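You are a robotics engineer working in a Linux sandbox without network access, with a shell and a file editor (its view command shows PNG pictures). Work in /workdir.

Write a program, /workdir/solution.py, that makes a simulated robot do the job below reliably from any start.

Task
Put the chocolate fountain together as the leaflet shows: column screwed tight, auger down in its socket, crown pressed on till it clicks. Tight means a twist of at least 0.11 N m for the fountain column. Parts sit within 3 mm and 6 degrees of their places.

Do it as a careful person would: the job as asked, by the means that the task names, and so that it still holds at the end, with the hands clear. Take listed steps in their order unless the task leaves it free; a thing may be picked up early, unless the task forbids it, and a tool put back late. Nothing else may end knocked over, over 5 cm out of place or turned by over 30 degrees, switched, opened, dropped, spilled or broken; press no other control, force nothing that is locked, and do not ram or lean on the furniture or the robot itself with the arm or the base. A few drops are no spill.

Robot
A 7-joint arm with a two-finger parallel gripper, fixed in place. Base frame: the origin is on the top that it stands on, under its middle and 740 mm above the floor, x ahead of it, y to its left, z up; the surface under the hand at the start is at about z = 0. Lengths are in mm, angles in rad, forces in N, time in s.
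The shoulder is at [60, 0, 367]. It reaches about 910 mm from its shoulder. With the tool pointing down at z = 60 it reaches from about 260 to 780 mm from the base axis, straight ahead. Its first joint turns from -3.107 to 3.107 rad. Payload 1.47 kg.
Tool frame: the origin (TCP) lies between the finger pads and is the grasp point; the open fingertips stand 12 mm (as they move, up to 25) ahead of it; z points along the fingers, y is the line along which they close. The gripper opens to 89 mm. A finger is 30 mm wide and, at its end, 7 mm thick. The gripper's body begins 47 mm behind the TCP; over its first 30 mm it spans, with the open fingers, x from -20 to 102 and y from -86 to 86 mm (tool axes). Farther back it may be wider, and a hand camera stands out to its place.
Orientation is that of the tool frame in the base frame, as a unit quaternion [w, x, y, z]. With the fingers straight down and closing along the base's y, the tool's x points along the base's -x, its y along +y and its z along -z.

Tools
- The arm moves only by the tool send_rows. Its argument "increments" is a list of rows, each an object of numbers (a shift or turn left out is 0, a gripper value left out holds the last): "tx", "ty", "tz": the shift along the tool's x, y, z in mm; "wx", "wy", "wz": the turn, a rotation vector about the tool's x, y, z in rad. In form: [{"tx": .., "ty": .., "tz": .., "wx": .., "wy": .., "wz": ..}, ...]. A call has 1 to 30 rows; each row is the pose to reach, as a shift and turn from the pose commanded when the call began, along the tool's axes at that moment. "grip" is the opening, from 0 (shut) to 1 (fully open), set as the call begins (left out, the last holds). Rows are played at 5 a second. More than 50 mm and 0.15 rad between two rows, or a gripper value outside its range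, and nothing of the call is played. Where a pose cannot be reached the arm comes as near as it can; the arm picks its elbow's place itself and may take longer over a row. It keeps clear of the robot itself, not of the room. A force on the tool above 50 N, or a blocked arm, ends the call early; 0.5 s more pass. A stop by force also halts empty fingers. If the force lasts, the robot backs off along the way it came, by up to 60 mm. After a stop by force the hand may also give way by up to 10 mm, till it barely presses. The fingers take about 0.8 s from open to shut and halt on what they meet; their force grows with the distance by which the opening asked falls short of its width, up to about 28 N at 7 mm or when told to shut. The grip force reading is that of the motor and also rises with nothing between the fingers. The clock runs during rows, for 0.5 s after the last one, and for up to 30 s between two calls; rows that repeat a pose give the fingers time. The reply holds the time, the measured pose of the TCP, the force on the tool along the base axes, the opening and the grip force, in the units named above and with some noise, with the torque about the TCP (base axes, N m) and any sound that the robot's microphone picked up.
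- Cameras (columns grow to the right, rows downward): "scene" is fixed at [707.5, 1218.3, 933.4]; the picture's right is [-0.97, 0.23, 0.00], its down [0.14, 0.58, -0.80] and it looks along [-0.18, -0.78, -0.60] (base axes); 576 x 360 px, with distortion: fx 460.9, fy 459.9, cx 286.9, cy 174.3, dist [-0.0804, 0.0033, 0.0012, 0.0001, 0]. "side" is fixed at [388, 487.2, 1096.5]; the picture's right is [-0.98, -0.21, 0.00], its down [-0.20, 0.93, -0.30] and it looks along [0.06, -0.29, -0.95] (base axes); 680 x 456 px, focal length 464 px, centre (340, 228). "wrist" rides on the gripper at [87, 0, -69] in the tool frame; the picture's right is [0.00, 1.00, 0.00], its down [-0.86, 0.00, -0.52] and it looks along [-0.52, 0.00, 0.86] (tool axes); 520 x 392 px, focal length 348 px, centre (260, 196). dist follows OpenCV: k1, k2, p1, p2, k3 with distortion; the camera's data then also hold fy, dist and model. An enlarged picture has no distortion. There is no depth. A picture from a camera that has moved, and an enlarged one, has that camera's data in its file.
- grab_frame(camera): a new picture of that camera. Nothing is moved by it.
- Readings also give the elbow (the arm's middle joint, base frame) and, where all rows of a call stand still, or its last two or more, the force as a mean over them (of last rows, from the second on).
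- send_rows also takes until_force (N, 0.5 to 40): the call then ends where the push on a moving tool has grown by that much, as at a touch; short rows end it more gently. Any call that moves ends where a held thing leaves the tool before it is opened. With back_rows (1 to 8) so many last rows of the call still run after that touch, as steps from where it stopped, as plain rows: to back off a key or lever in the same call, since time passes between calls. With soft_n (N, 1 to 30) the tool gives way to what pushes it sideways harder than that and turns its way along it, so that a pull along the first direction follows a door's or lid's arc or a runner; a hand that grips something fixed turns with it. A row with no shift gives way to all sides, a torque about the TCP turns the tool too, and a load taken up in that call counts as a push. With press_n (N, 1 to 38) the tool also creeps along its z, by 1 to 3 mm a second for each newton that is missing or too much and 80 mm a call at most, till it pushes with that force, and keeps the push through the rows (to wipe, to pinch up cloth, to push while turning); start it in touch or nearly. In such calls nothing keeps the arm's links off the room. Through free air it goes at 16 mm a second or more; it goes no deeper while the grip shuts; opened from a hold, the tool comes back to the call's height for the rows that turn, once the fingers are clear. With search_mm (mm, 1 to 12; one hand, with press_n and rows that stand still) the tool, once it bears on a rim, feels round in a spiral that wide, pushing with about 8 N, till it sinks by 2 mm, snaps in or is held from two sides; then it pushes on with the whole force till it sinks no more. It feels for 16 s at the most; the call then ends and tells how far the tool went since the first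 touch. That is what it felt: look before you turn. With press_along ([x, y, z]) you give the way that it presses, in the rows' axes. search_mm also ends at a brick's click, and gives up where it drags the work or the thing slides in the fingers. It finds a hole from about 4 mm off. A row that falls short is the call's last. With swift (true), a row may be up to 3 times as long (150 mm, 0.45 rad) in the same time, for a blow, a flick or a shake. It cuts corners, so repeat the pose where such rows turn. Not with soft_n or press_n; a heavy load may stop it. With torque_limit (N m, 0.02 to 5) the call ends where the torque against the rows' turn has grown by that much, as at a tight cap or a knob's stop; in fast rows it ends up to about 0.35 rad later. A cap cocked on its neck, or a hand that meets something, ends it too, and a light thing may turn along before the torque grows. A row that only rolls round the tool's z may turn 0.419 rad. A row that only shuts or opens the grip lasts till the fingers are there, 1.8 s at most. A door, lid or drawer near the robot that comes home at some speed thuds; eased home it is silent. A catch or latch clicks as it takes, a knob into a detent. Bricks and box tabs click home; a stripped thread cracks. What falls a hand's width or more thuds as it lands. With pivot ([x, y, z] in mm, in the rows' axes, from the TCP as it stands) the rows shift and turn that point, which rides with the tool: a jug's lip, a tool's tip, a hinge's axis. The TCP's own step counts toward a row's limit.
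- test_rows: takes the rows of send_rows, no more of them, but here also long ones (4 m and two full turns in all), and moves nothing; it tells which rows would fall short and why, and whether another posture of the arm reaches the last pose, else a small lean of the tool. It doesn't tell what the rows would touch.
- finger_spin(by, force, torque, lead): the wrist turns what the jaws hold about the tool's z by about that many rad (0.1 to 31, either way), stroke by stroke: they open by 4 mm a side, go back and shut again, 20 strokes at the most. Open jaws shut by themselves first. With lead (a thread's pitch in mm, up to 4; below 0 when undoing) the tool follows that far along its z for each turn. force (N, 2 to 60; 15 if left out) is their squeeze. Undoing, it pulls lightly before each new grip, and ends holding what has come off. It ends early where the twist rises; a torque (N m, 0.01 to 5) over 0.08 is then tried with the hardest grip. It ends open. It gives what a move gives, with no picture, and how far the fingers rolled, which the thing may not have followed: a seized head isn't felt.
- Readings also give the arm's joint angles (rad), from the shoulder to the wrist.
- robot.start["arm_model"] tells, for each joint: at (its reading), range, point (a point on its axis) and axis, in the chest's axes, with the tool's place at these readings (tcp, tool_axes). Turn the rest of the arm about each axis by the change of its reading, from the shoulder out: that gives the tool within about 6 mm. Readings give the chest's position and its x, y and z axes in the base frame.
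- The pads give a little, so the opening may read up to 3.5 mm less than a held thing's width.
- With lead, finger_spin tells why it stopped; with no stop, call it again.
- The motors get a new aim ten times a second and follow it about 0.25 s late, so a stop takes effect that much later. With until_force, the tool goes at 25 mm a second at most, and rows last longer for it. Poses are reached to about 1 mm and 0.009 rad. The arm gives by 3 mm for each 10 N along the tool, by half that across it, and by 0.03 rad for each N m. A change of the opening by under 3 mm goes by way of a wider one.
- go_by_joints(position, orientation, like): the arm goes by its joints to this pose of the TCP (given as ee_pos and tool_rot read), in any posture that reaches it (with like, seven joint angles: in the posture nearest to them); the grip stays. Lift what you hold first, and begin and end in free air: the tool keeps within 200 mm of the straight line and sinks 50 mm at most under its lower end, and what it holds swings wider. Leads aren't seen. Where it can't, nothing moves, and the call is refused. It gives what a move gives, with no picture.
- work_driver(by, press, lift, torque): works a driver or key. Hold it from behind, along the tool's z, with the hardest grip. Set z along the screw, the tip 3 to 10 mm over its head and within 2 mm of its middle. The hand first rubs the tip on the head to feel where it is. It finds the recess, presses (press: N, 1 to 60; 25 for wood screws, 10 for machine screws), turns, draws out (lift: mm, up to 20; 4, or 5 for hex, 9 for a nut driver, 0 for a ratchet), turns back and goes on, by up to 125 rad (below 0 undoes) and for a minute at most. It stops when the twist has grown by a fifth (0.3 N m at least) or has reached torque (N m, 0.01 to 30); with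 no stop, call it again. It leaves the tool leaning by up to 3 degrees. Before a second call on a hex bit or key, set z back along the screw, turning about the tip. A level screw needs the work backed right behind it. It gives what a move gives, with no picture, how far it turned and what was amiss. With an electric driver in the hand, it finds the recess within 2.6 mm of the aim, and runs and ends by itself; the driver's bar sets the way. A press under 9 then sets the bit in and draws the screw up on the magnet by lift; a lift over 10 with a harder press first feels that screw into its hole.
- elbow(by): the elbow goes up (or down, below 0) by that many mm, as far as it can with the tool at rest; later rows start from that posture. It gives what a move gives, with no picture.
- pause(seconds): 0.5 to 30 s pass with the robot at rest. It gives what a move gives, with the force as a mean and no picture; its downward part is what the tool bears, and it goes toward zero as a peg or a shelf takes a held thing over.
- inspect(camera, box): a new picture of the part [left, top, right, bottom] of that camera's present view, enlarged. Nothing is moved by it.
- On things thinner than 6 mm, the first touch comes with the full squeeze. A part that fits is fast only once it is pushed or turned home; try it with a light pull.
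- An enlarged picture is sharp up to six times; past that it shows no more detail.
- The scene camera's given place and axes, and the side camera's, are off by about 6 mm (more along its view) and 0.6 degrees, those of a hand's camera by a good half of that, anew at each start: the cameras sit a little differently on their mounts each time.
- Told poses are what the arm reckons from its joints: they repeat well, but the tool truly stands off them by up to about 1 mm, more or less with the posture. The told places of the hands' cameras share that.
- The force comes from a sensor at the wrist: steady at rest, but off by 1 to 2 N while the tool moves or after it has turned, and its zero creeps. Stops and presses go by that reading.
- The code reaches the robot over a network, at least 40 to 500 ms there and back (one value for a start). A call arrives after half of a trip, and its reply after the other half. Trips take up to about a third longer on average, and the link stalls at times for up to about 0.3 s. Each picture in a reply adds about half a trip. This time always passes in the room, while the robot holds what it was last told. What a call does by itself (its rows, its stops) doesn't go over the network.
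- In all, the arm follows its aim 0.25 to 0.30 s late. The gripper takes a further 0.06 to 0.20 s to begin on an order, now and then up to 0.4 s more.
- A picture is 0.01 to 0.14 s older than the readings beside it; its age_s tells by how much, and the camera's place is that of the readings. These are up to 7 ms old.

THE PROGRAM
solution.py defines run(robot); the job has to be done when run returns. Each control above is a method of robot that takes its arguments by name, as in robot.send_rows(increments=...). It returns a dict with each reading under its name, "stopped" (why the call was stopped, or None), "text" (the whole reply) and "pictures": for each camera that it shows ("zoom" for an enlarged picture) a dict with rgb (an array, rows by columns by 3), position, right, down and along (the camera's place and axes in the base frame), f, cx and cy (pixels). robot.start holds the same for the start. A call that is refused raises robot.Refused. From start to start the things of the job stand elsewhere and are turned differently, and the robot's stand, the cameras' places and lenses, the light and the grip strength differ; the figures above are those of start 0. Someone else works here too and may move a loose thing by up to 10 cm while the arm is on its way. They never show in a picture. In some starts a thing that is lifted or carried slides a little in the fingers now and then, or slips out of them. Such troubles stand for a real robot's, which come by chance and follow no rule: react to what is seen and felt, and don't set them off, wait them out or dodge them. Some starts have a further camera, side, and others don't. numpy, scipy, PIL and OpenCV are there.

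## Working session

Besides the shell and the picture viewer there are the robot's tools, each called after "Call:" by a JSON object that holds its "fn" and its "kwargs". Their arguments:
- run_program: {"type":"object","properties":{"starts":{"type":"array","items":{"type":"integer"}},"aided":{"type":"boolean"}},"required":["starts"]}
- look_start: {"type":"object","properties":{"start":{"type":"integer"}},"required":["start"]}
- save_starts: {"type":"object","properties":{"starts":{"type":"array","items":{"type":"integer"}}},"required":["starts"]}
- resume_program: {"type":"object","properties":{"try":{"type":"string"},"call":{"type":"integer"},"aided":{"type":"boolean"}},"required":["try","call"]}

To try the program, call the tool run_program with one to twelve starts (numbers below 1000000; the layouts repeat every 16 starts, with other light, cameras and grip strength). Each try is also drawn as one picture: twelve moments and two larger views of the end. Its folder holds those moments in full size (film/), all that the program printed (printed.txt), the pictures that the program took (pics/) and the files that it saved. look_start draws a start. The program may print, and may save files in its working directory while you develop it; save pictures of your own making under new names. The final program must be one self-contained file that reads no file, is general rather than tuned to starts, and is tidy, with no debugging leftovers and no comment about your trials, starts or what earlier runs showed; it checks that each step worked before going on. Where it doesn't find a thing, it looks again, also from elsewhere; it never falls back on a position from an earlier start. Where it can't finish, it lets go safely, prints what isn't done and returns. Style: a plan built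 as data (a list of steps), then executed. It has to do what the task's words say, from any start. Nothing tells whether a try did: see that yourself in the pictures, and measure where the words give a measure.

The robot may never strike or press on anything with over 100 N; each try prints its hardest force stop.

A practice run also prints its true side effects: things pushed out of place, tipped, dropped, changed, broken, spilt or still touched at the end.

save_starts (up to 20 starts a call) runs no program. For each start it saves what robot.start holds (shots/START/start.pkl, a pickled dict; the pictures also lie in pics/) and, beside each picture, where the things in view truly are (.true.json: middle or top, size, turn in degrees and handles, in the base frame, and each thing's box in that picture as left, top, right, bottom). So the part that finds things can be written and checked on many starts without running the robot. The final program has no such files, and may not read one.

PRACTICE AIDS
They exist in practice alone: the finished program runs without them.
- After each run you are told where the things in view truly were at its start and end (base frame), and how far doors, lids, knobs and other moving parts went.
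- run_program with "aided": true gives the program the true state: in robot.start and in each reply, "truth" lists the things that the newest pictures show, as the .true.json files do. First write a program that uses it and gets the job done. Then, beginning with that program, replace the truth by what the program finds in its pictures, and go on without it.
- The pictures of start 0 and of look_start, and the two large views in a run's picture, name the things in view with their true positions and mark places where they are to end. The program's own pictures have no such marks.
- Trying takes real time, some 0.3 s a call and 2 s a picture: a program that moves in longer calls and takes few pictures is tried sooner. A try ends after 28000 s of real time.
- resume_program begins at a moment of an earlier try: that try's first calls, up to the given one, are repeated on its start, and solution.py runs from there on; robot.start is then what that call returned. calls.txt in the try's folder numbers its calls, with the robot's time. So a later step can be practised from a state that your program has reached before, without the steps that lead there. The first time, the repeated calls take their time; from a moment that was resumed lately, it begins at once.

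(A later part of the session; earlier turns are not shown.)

View /workdir/v/starts0.png

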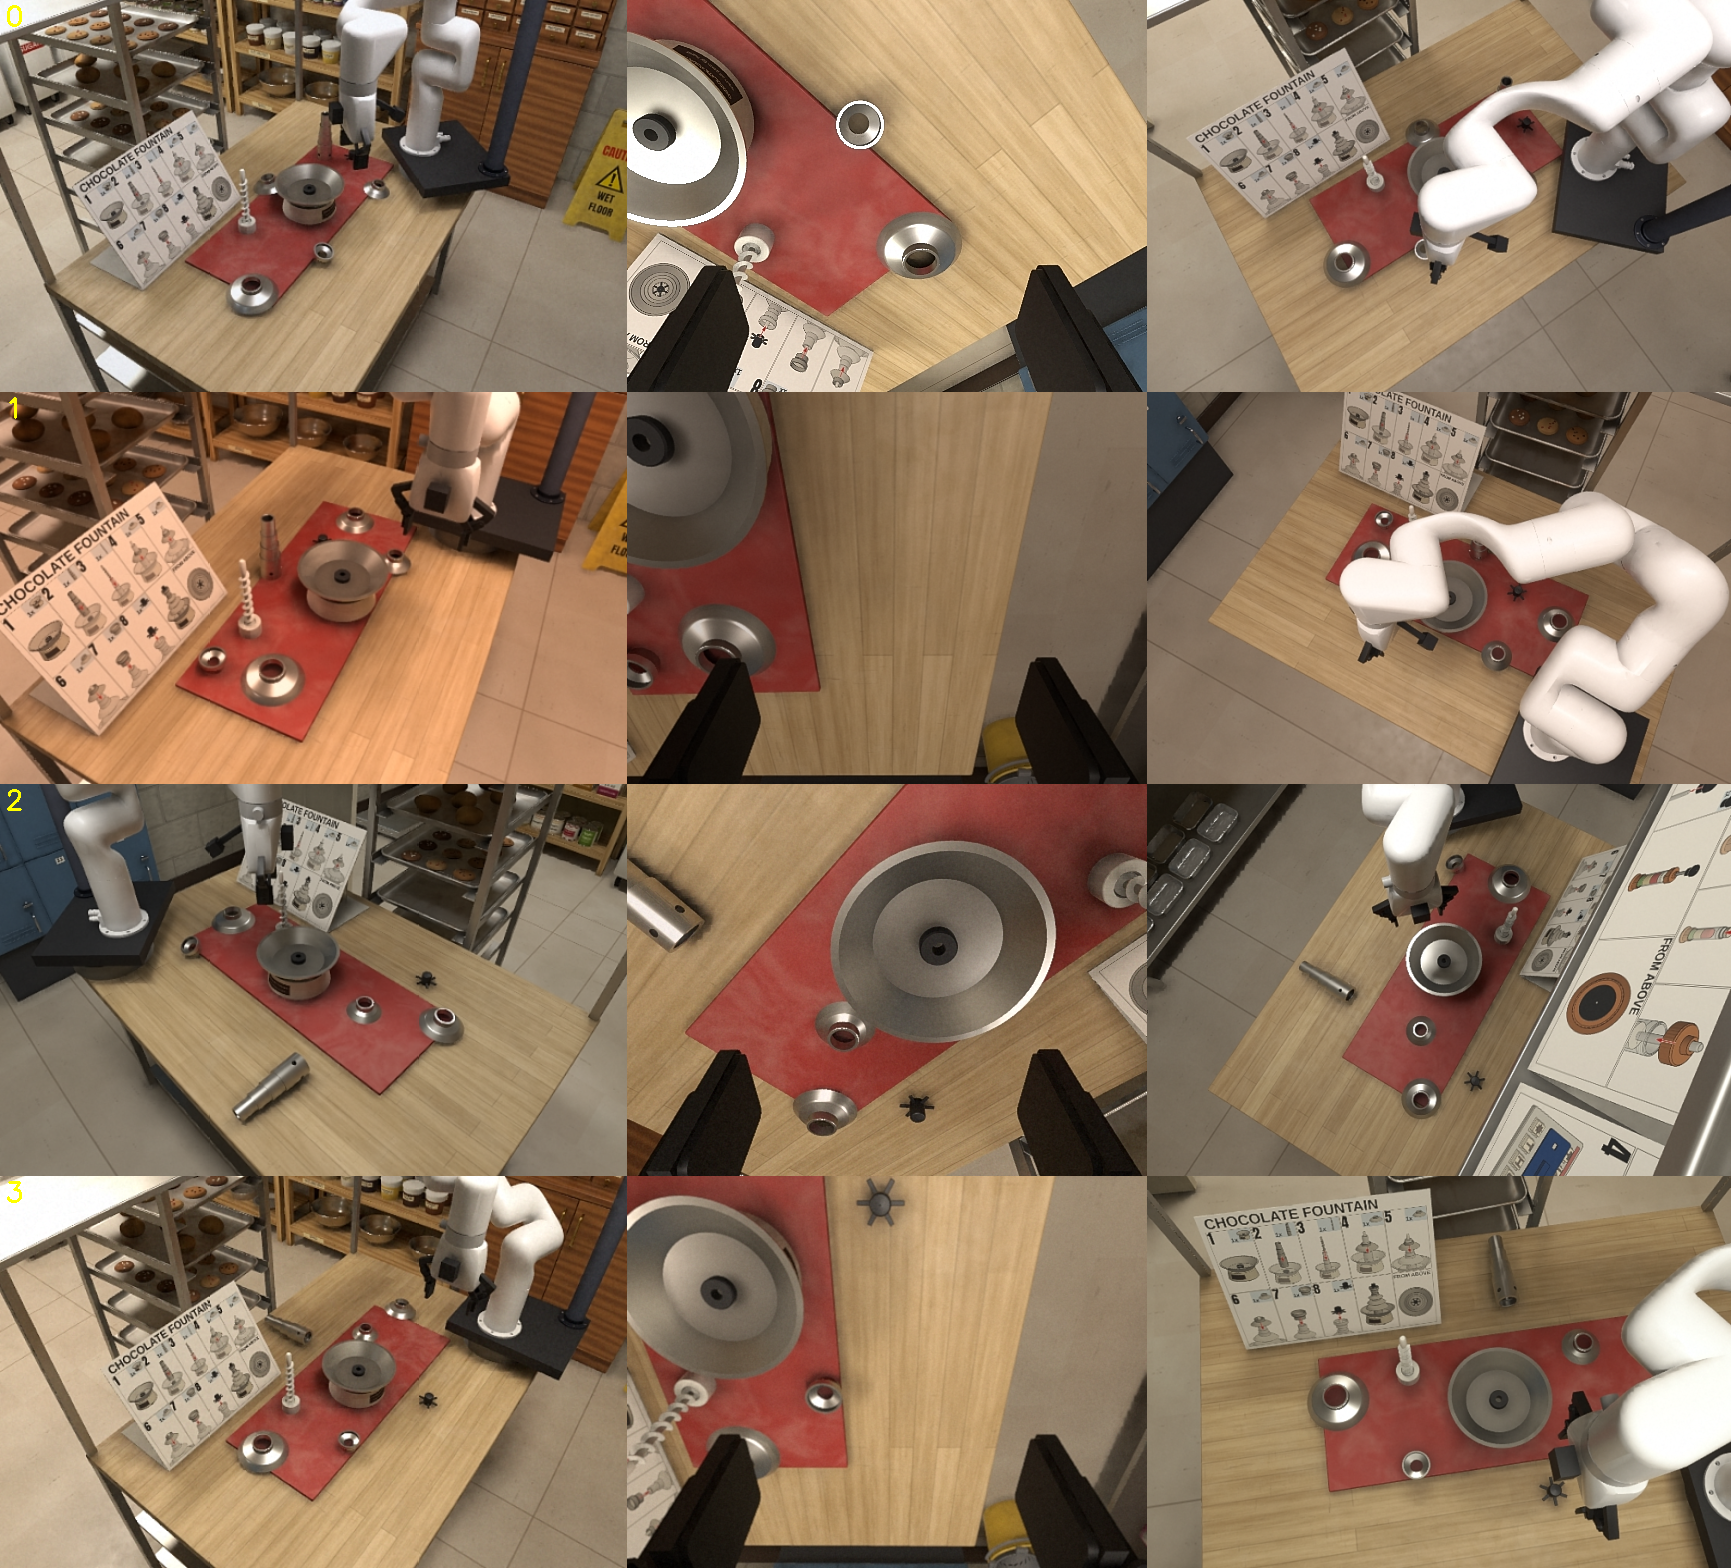

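View /workdir/v/starts1.png

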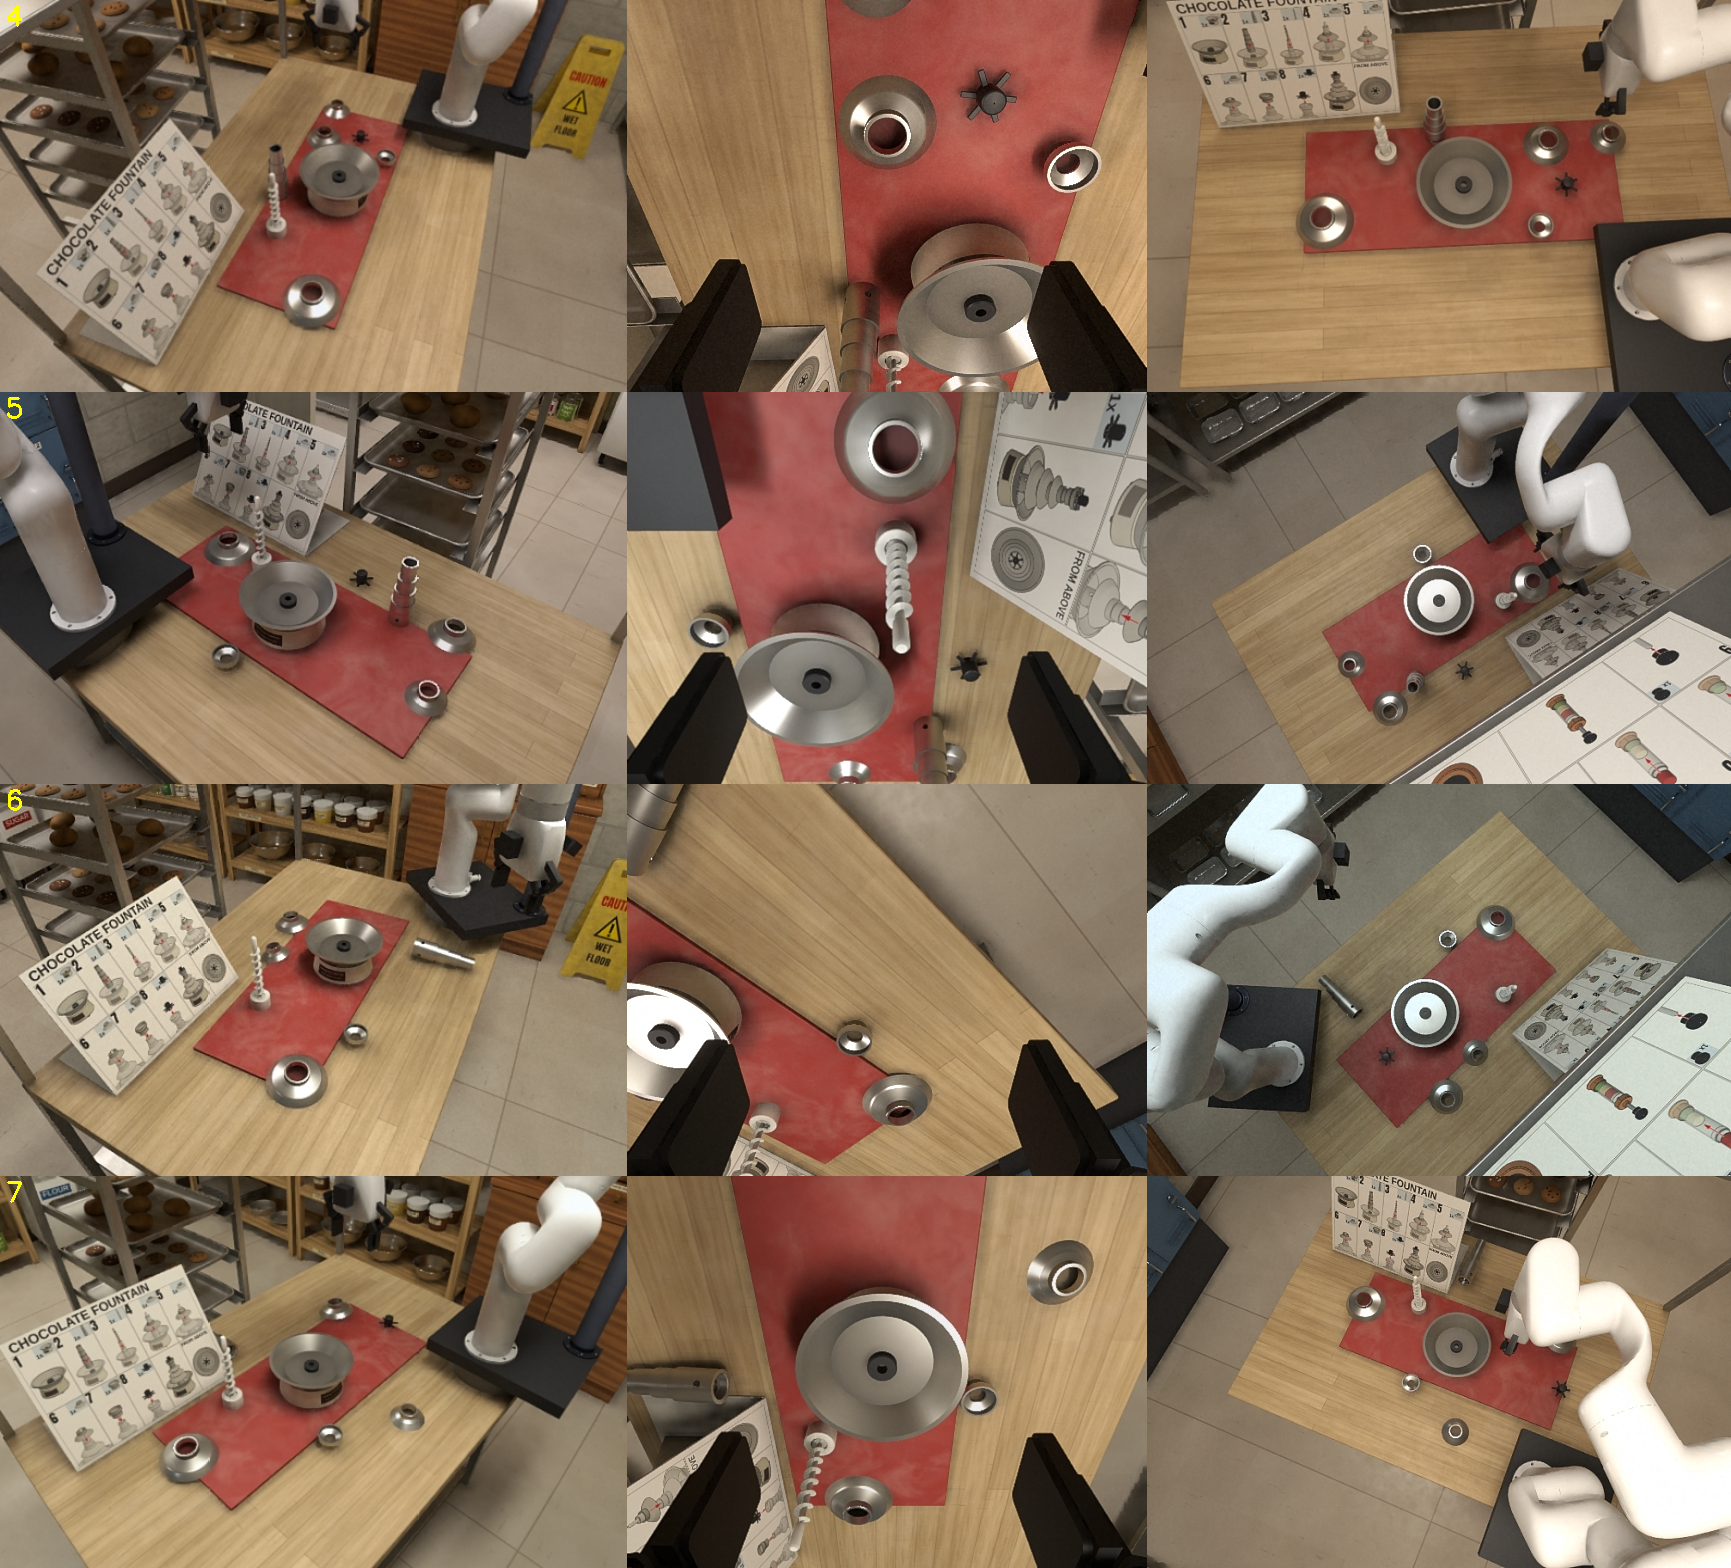

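View /workdir/v/starts2.png

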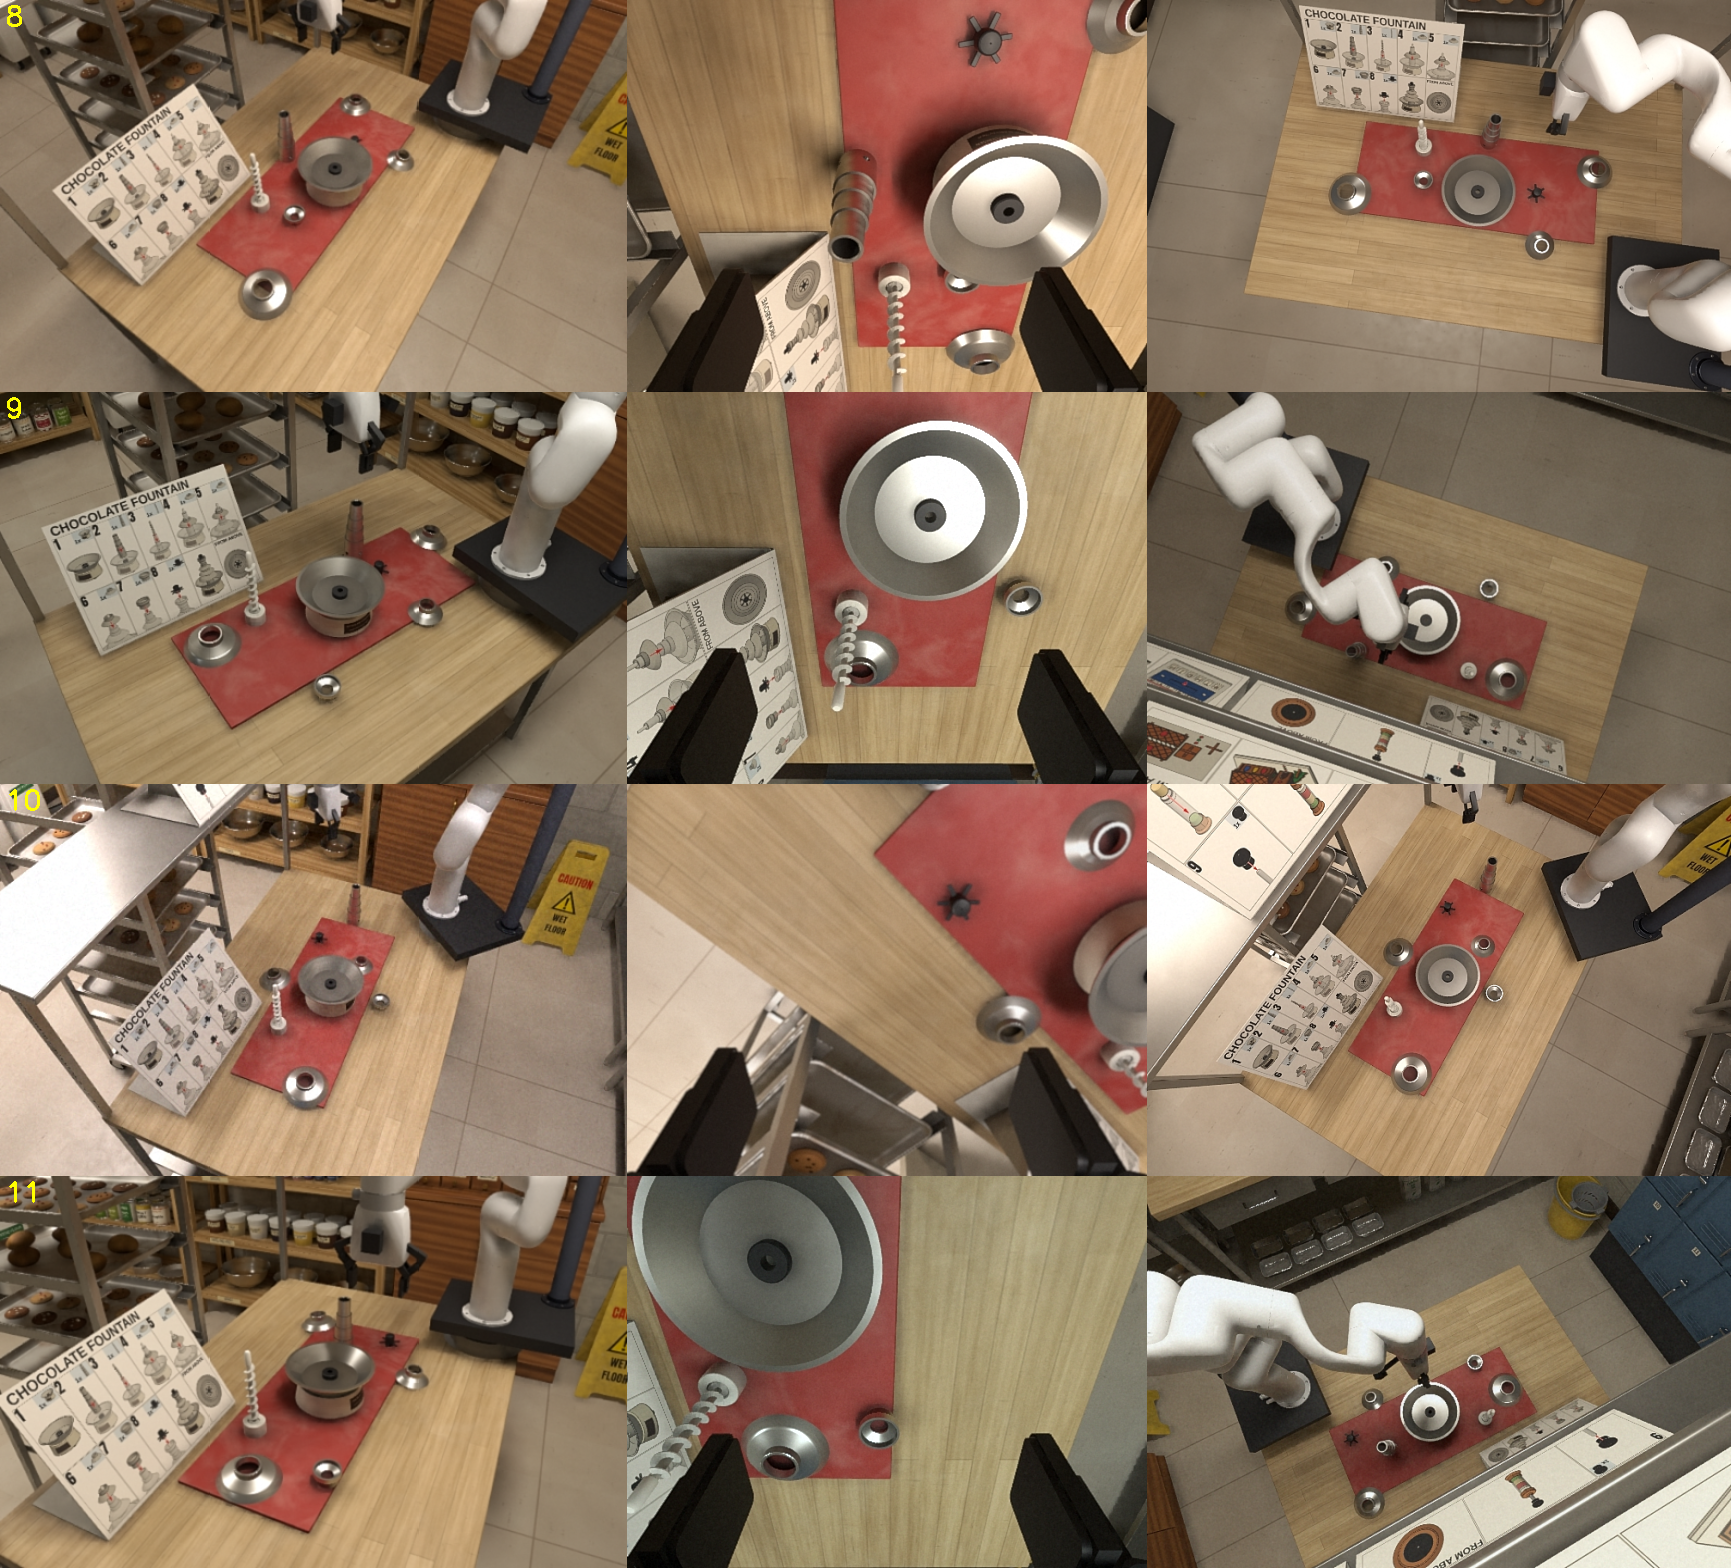

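View /workdir/v/starts3.png

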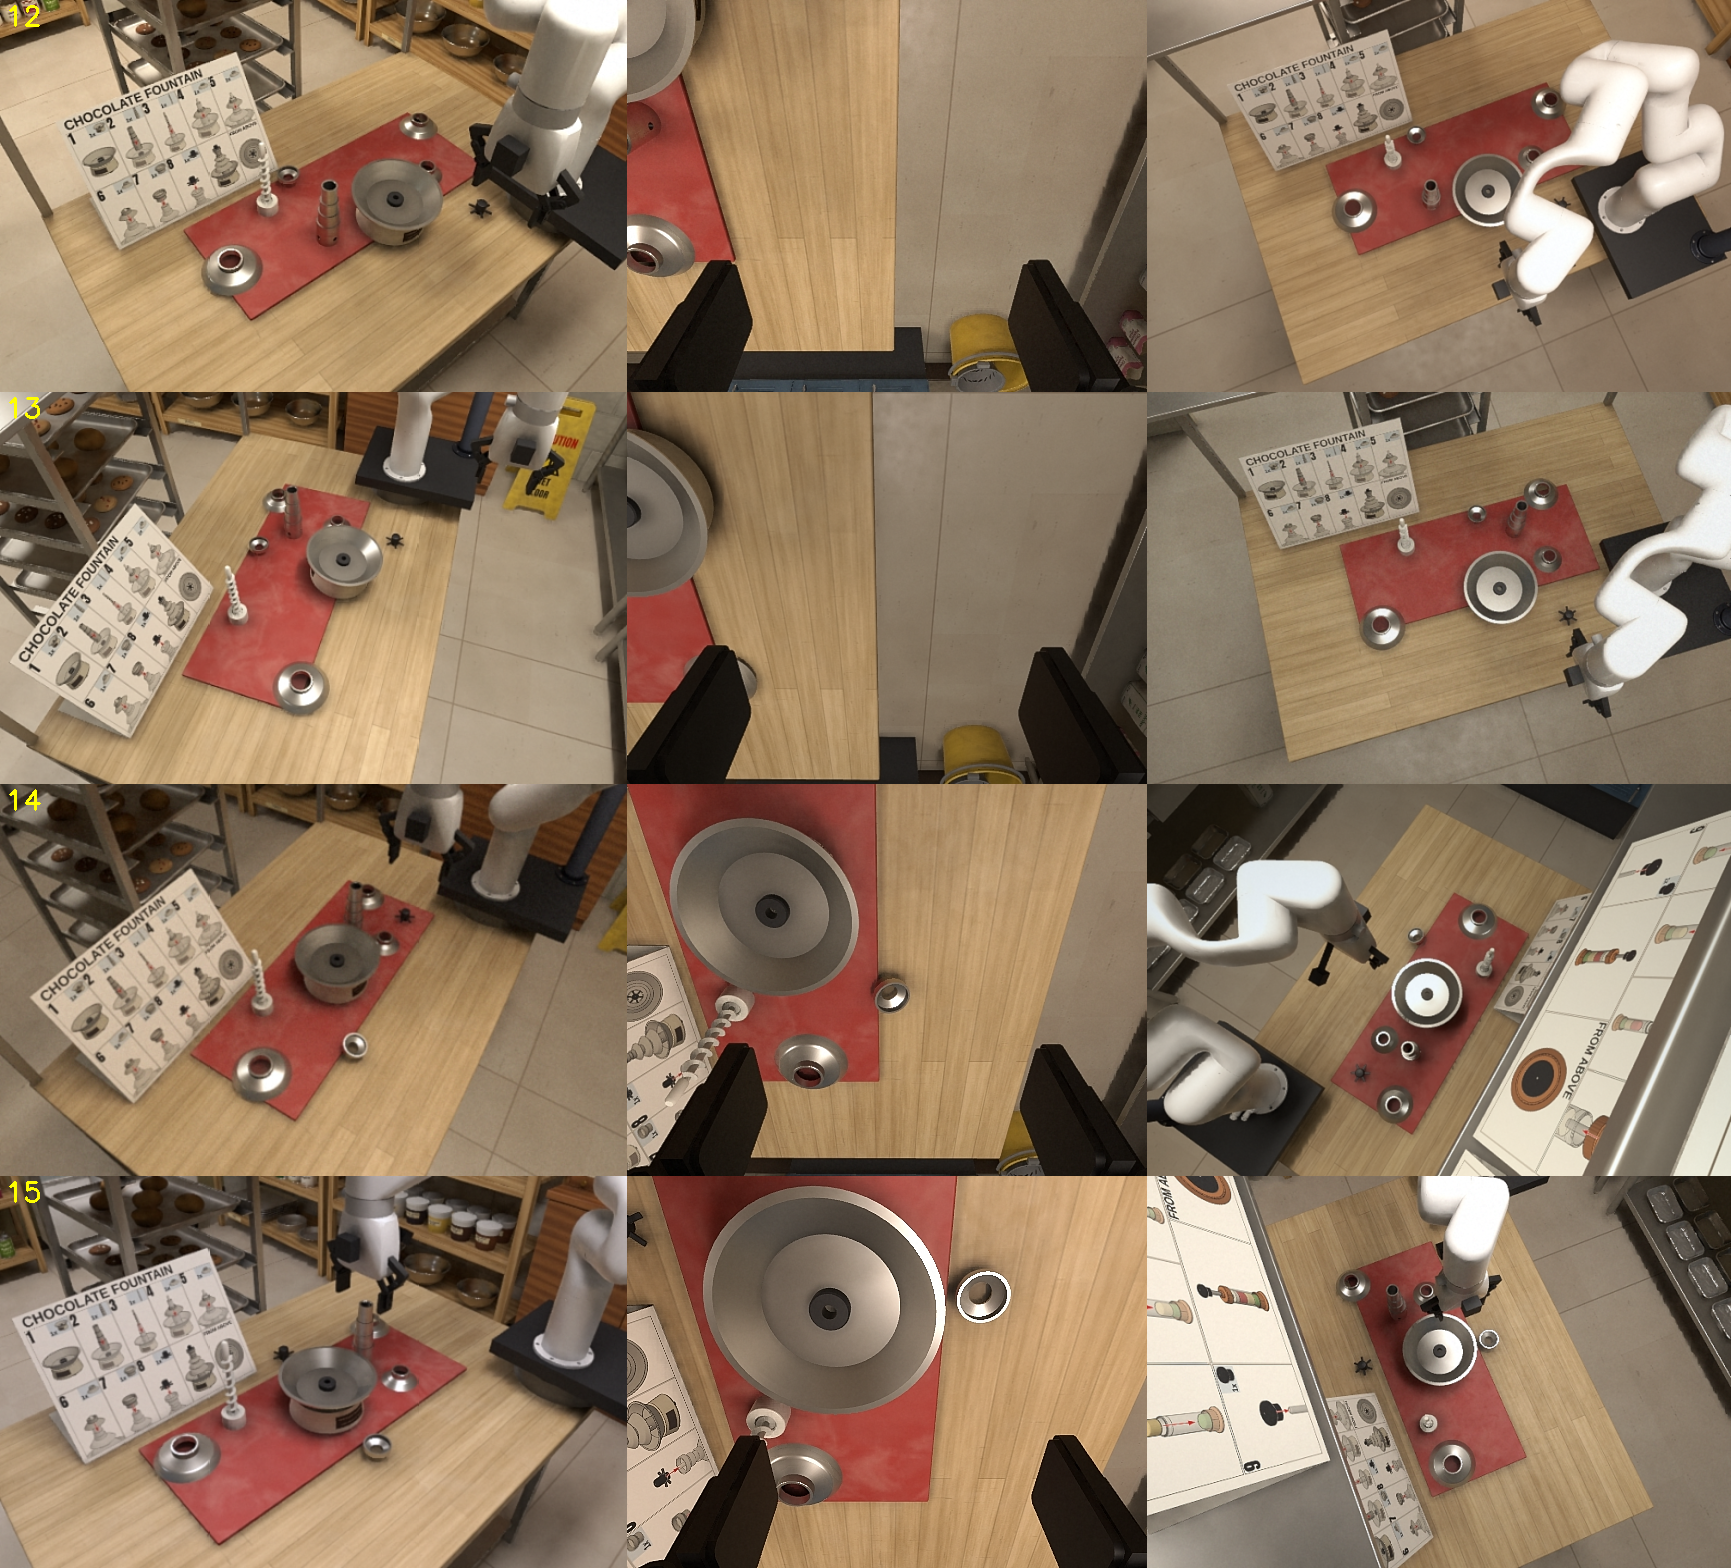

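```bash
cd /workdir; cat > solution.py <<'E'
import cv2, numpy as np
def run(robot):
    for i,(c,b) in enumerate([('side',[50,10,350,210]),('side',[55,30,205,130]),('side',[190,15,340,115]),('side',[75,105,225,205]),('side',[195,90,345,190]),
      ('wrist',[220,0,290,60]),('wrist',[165,190,235,250]),('wrist',[50,85,130,150]),('scene',[235,120,295,165]),('scene',[230,150,310,225]),('scene',[210,220,280,280]),('scene',[290,215,350,265]),('scene',[365,180,425,230]),('scene',[285,140,375,220]),('side',[360,60,470,160])]):
        r=robot.inspect(camera=c,box=b)
        p=r['pictures']['zoom']
        print({k:v for k,v in p.items() if k!='rgb'},p['rgb'].shape)
    print(r['text']); print(r.keys()); print(robot.start.get('truth')); print([m for m in dir(robot) if not m.startswith('_')])
E
```

```text
(no output)
```

Call:
{"fn": "run_program", "kwargs": {"starts": [3], "aided": true}}

```text
start 3: the program ran to its end; ended at 5 s after 15 calls; force stops 0; side effects: none; picture: runs/002_start3/film.png
truly, at the start (base frame, mm): fountain base middle [450.0, -230.0, 58.0], turned 180.0 degrees; fountain auger middle [615.0, -330.0, 110.0], turned 180.0 degrees; large fountain tier middle [765.0, -296.0, 28.0], turned 43.0 degrees; medium fountain tier middle [67.0, -314.0, 22.0], turned -54.0 degrees; small fountain tier middle [244.0, -338.0, 24.0], turned 126.0 degrees; auger guide middle [367.0, -51.0, 16.0], turned -150.0 degrees; fountain column middle [379.0, -538.0, 22.0], turned 174.0 degrees; fountain crown middle [624.0, -137.0, 25.0], turned -160.0 degrees; red work board middle [450.0, -255.0, 20.0], turned 180.0 degrees
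truly, at the end (base frame, mm): fountain base middle [450.0, -230.0, 58.0], turned 180.0 degrees; fountain auger middle [615.0, -330.0, 110.0], turned 180.0 degrees; large fountain tier middle [765.0, -296.0, 28.0], turned 43.0 degrees; medium fountain tier middle [67.0, -314.0, 22.0], turned -54.0 degrees; small fountain tier middle [244.0, -338.0, 24.0], turned 126.0 degrees; auger guide middle [367.0, -51.0, 16.0], turned -150.0 degrees; fountain column middle [379.0, -538.0, 22.0], turned 174.0 degrees; fountain crown middle [624.0, -137.0, 25.0], turned -160.0 degrees; red work board middle [450.0, -255.0, 20.0], turned 180.0 degrees
6, 'age_s': 0.035} (358, 576, 3)
{'position': array([1260.9,  251.6, 1033. ]), 'right': array([-0.6068,  0.7949,  0.    ]), 'down': array([ 0.5642,  0.4307, -0.7044]), 'along': array([-0.5599, -0.4274, -0.7098]), 'f': 3278.6, 'cx': 51.7, 'cy': -290.6, 'age_s': 0.043} (358, 576, 3)
{'position': array([1260.9,  251.6, 1033. ]), 'right': array([-0.6068,  0.7949,  0.    ]), 'down': array([ 0.5642,  0.4307, -0.7044]), 'along': array([-0.5599, -0.4274, -0.7098]), 'f': 3267.3, 'cx': -482.9, 'cy': -40.5, 'age_s': 0.039} (358, 576, 3)
{'position': array([1260.9,  251.6, 1033. ]), 'right': array([-0.6068,  0.7949,  0.    ]), 'down': array([ 0.5642,  0.4307, -0.7044]), 'along': array([-0.5599, -0.4274, -0.7098]), 'f': 2053.6, 'cx': 95.3, 'cy': 153.7, 'age_s': 0.027} (358, 576, 3)
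{'position': array([ 605.4,   30. , 1070.4]), 'right': array([-0.9881,  0.1535,  0.    ]), 'down': array([ 0.1453,  0.9351, -0.3233]), 'along': array([-0.0496, -0.3194, -0.9463]), 'f': 2844.3, 'cx': -2.0, 'cy': 766.1, 'age_s': 0.038} (456, 680, 3)
4.56 times; it has an f, cx and cy of its own
dict_keys(['stopped', 'text', '4.56 times; it has an f, cx and cy of its own', 'truth', 'pictures'])
[{'name': 'fountain base', 'centre': [450.0, -230.0, 58.0], 'size': [196.0, 191.0, 96.0], 'yaw': 180.0, 'tilt': 0, 'foot_top_z': [10.0, 106.0]}, {'name': 'fountain auger', 'centre': [615.0, -330.0, 110.0], 'size': [22.0, 22.0, 200.0], 'yaw': 180.0, 'tilt': 0, 'foot_top_z': [10.0, 210.0]}, {'name': 'large fountain tier', 'centre': [765.0, -296.0, 28.0], 'size': [128.0, 128.0, 35.0], 'yaw': 43.0, 'tilt': 0, 'foot_top_z': [10.0, 45.0]}, {'name': 'medium fountain tier', 'centre': [67.0, -314.0, 22.0], 'size': [104.0, 104.0, 31.0], 'yaw': -54.0, 'tilt': 7, 'foot_top_z': [-2.0, 46.0]}, {'name': 'small fountain tier', 'centre': [244.0, -338.0, 24.0], 'size': [82.0, 82.0, 28.0], 'yaw': 126.0, 'tilt': 0, 'foot_top_z': [10.0, 38.0]}, {'name': 'auger guide', 'centre': [367.0, -51.0, 16.0], 'size': [56.0, 51.0, 31.0], 'yaw': -150.0, 'tilt': 0, 'foot_top_z': [0.0, 31.0]}, {'name': 'fountain column', 'centre': [379.0, -538.0, 22.0], 'size': [50.0, 50.0, 165.0], 'yaw': 174.0, 'tilt': 95, 'foot_top_z': [-20.0, 65.0]}, {'name': 'fountain crown', 'centre': [624.0, -137.0, 25.0], 'size': [54.0, 54.0, 30.0], 'yaw': -160.0, 'tilt': 0, 'foot_top_z': [10.0, 40.0]}, {'name': 'red work board', 'centre': [450.0, -255.0, 20.0], 'size': [700.0, 280.0, 40.0], 'yaw': 180.0, 'tilt': 0, 'foot_top_z': [0.0, 40.0]}]
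['Refused', 'start']
```

```bash
cd /workdir; ls runs/*/ runs/002*/pics; cat runs/002*/calls.txt | head -5; cat > mont.py <<'E'
import sys,cv2,numpy as np
def mont(files,out,cols=3,h=None):
    ims=[cv2.imread(f) if isinstance(f,str) else f for f in files]
    if h: ims=[cv2.resize(i,(int(i.shape[1]*h/i.shape[0]),h),interpolation=cv2.INTER_AREA) for i in ims]
    H=max(i.shape[0] for i in ims);W=max(i.shape[1] for i in ims)
    R=(len(ims)+cols-1)//cols
    o=np.zeros((R*H,cols*W,3),np.uint8)
    for k,i in enumerate(ims):
        o[k//cols*H:k//cols*H+i.shape[0],k%cols*W:k%cols*W+i.shape[1]]=i
        if isinstance(files[k],str): cv2.putText(o,files[k].split('/')[-1][:-4],(k%cols*W+3,k//cols*H+14),0,0.45,(0,255,255),1)
    cv2.imwrite(out,o)
if __name__=='__main__':
    mont(sys.argv[4:],sys.argv[1],int(sys.argv[2]),int(sys.argv[3]) or None)
E
F=($(ls runs/002*/pics/*zoom*.png)); python3 mont.py v/a.png 2 0 ${F[@]:1:4};  python3 mont.py v/b.png 3 360 ${F[@]:5:9}
```

```text
runs/002_start3/:
calls.txt
film
film.png
pics
printed.txt
solution.py

runs/002_start3/pics:
000_scene.json
000_scene.png
000_side.json
000_side.png
000_wrist.json
000_wrist.png
001_zoom.json
001_zoom.png
002_zoom.json
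002_zoom.png
003_zoom.json
003_zoom.png
004_zoom.json
004_zoom.png
005_zoom.json
005_zoom.png
006_zoom.json
006_zoom.png
007_zoom.json
007_zoom.png
008_zoom.json
008_zoom.png
009_zoom.json
009_zoom.png
010_zoom.json
010_zoom.png
011_zoom.json
011_zoom.png
012_zoom.json
012_zoom.png
013_zoom.json
013_zoom.png
014_zoom.json
014_zoom.png
015_zoom.json
015_zoom.png
1 0.1 s inspect
2 0.5 s inspect
3 0.8 s inspect
4 1.1 s inspect
5 1.4 s inspect
```

View /workdir/v/a.png

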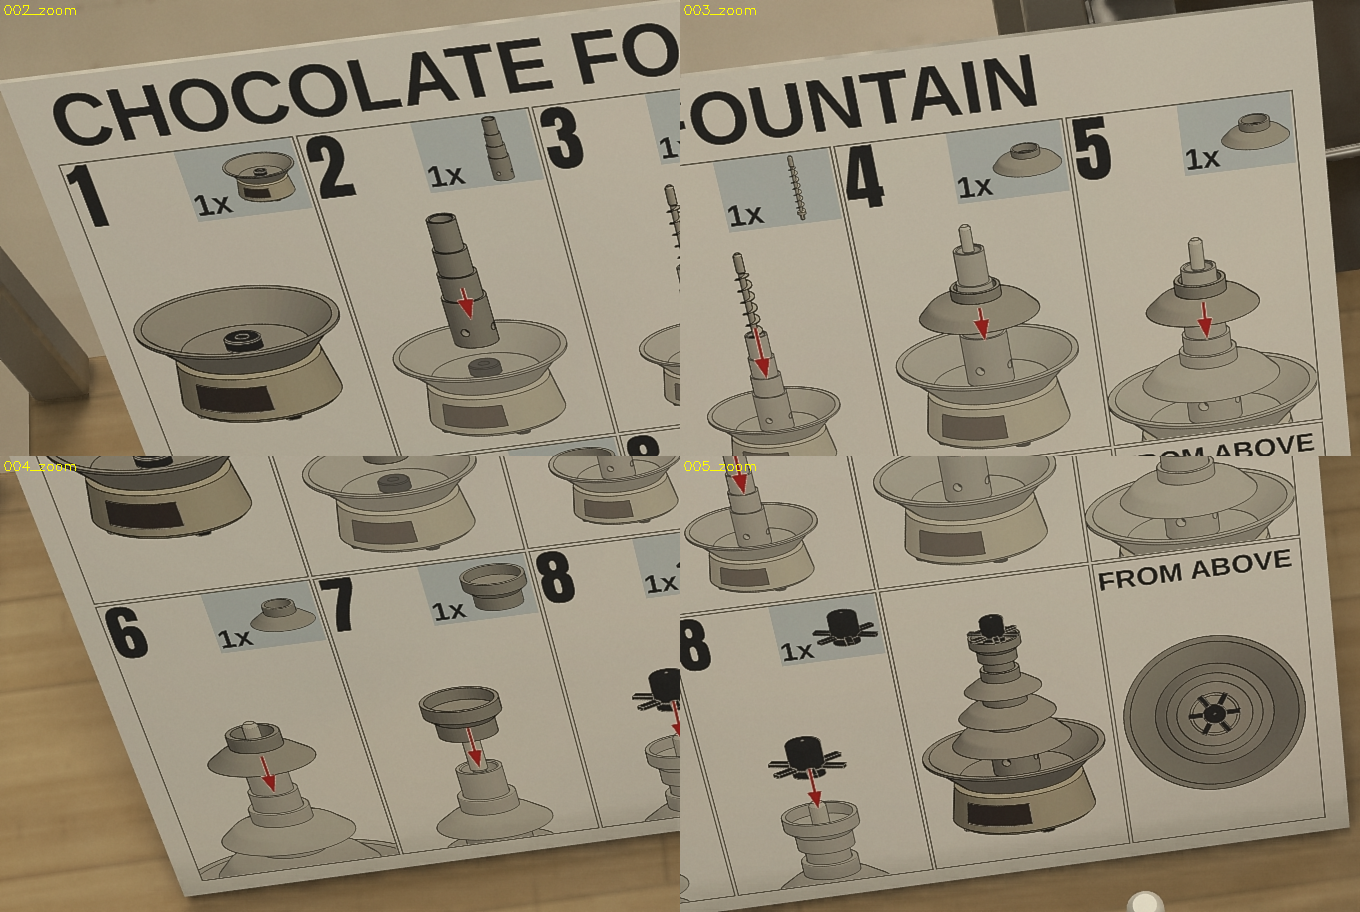

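View /workdir/v/b.png

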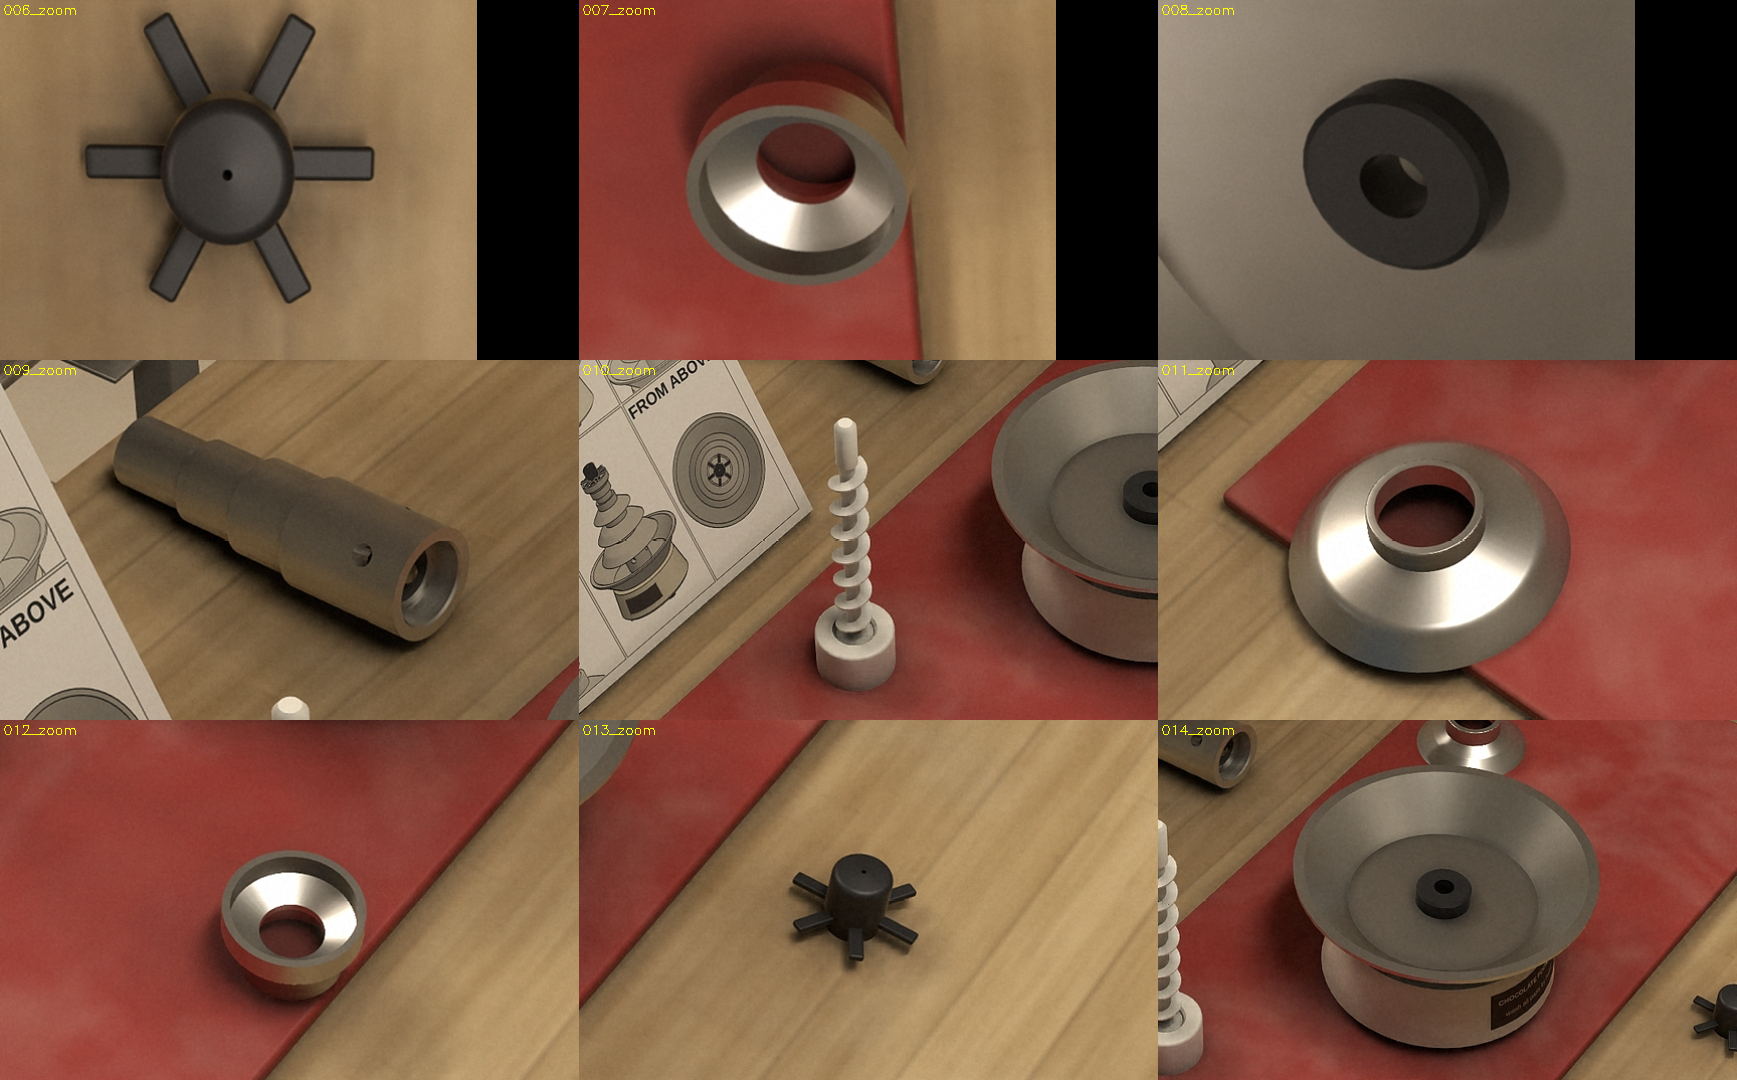

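```bash
cd /workdir; mkdir -p dev; cat > dev/mini.py <<'E'
import cv2, numpy as np, time, os, pickle
from scipy.spatial.transform import Rotation as Rot
def Rq(q): return Rot.from_quat([q[1],q[2],q[3],q[0]]).as_matrix()
def qR(R):
    q=Rot.from_matrix(R).as_quat(); return [float(q[3]),float(q[0]),float(q[1]),float(q[2])]
def toolR(yaw,tilt=0.0):
    """yaw: azimuth of tool x (camera side); tilt>0 puts camera lower"""
    x=np.array([np.cos(yaw),np.sin(yaw),0]);z=np.array([0,0,-1.0]);R=np.c_[x,np.cross(z,x),z]
    return R@Rot.from_rotvec([0,-tilt,0]).as_matrix()
class A:
    def __init__(s,robot): s.r=robot; s.last=robot.start; s.log=[]; s.cam=None
    @property
    def p(s): return np.array(s.last['ee_pos'])
    @property
    def R(s): return Rq(s.last['tool_rot'])
    def move(s,p=None,R=None,step=40,astep=0.13,**kw):
        p=s.p if p is None else np.array(p,float); R=s.R if R is None else R
        d=s.R.T@(p-s.p); w=Rot.from_matrix(s.R.T@R).as_rotvec()
        n=int(max(1,np.ceil(np.linalg.norm(d)/step),np.ceil(np.linalg.norm(w)/astep)))
        rows=[dict(zip(('tx','ty','tz','wx','wy','wz'),map(float,np.r_[d,w]*(i+1)/n))) for i in range(min(n,30))]
        s.last=s.r.send_rows(increments=rows,**kw)
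        if s.last['stopped']: print('STOP',s.last['stopped'])
        elif n>30: return s.move(p,R,step,astep,**kw)
        return s.last
    def zoom(s,cam,P,rad,tag=''):
        if cam=='wrist':
            c=dict(position=s.p+s.R@[87,0,-69],right=s.R@[0,1,0],down=s.R@[-.856,0,-.517],along=s.R@[-.517,0,.856],f=348,cx=260,cy=196);W,H=520,392
        else: c=s.r.start['pictures'][cam];H,W=c['rgb'].shape[:2]
        v=np.array(P)-c['position'];z=v@c['along'];u=c['cx']+c['f']*(v@c['right'])/z;w=c['cy']+c['f']*(v@c['down'])/z;k=rad*c['f']/z
        b=[max(0,u-k),max(0,w-k),min(W,u+k),min(H,w+k)]
        r=s.r.inspect(camera=cam,box=[int(x) for x in b]); pic=r['pictures']['zoom']; pic.update(tag=tag,cam=cam,p=s.p,R=s.R,gap=s.last['finger_gap'],q=s.last['joint angles']); s.log.append(pic); return pic
    def save(s): pickle.dump(s.log,open('views.pkl','wb'))
    def show(s,t=''):
        l=s.last; print(t,l['time_s'],l['ee_pos'],'F',l['wrist_force'],'M',l['moment'],'gap',l['finger_gap'],l['finger_force'],l['stopped'],[ (k,l[k]) for k in l if k not in ('stopped','text','time_s','ee_pos','tool_rot','wrist_force','moment','finger_gap','finger_force','joint angles','elbow','chest position','chest axes','pictures','truth','arm_model')])
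    def lookat(s,P,yaw,dist,tilt=0.0):
        R=toolR(yaw,tilt); c=np.array(P)-dist*(R@[-.517,0,.856]); s.move(c-R@[87,0,-69],R)
E
cat dev/mini.py - > solution.py <<'E'
def run(robot):
    a=A(robot)
    t=time.time(); r=a.move([400,-40,330]); print(time.time()-t, r['text'], list(r['pictures']))
    c=robot.start['pictures']['scene']
    P=np.array([560,60,400.]); v=P-c['position']; v/=np.linalg.norm(v)
    # side view of the gripper: tool y along the line of sight
    x=np.cross(v,[0,0,-1.]);x/=np.linalg.norm(x); R=np.c_[x,v,np.cross(x,v)]
    r=robot.test_rows(increments=[dict(tx=-700.0)]); print(r)
    a.last=robot.go_by_joints(position=P.tolist(),orientation=qR(R)); print(a.last['text'])
    a.zoom('scene',a.p-a.R[:,2]*70+a.R[:,0]*30,115,'side')
    a.zoom('scene',a.p-a.R[:,2]*15,45,'side')
    a.move(grip=0.0); a.move(); a.show()
    a.zoom('scene',a.p-a.R[:,2]*15,45,'side')
    robot.grab_frame(camera='wrist')
    R2=np.c_[v,-x,R[:,2]]
    a.last=robot.go_by_joints(position=P.tolist(),orientation=qR(R2)); print(a.last['text'])
    a.zoom('scene',a.p-a.R[:,2]*25,65,'front')
    a.move(grip=0.55); a.move(); a.show()
    a.zoom('scene',a.p-a.R[:,2]*25,65,'front')
    robot.grab_frame(camera='wrist')
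    a.move(grip=1.0); a.move(); a.show()
    a.zoom('scene',a.p-a.R[:,2]*70,115,'front')
    a.save()
E
```

```text
(no output)
```

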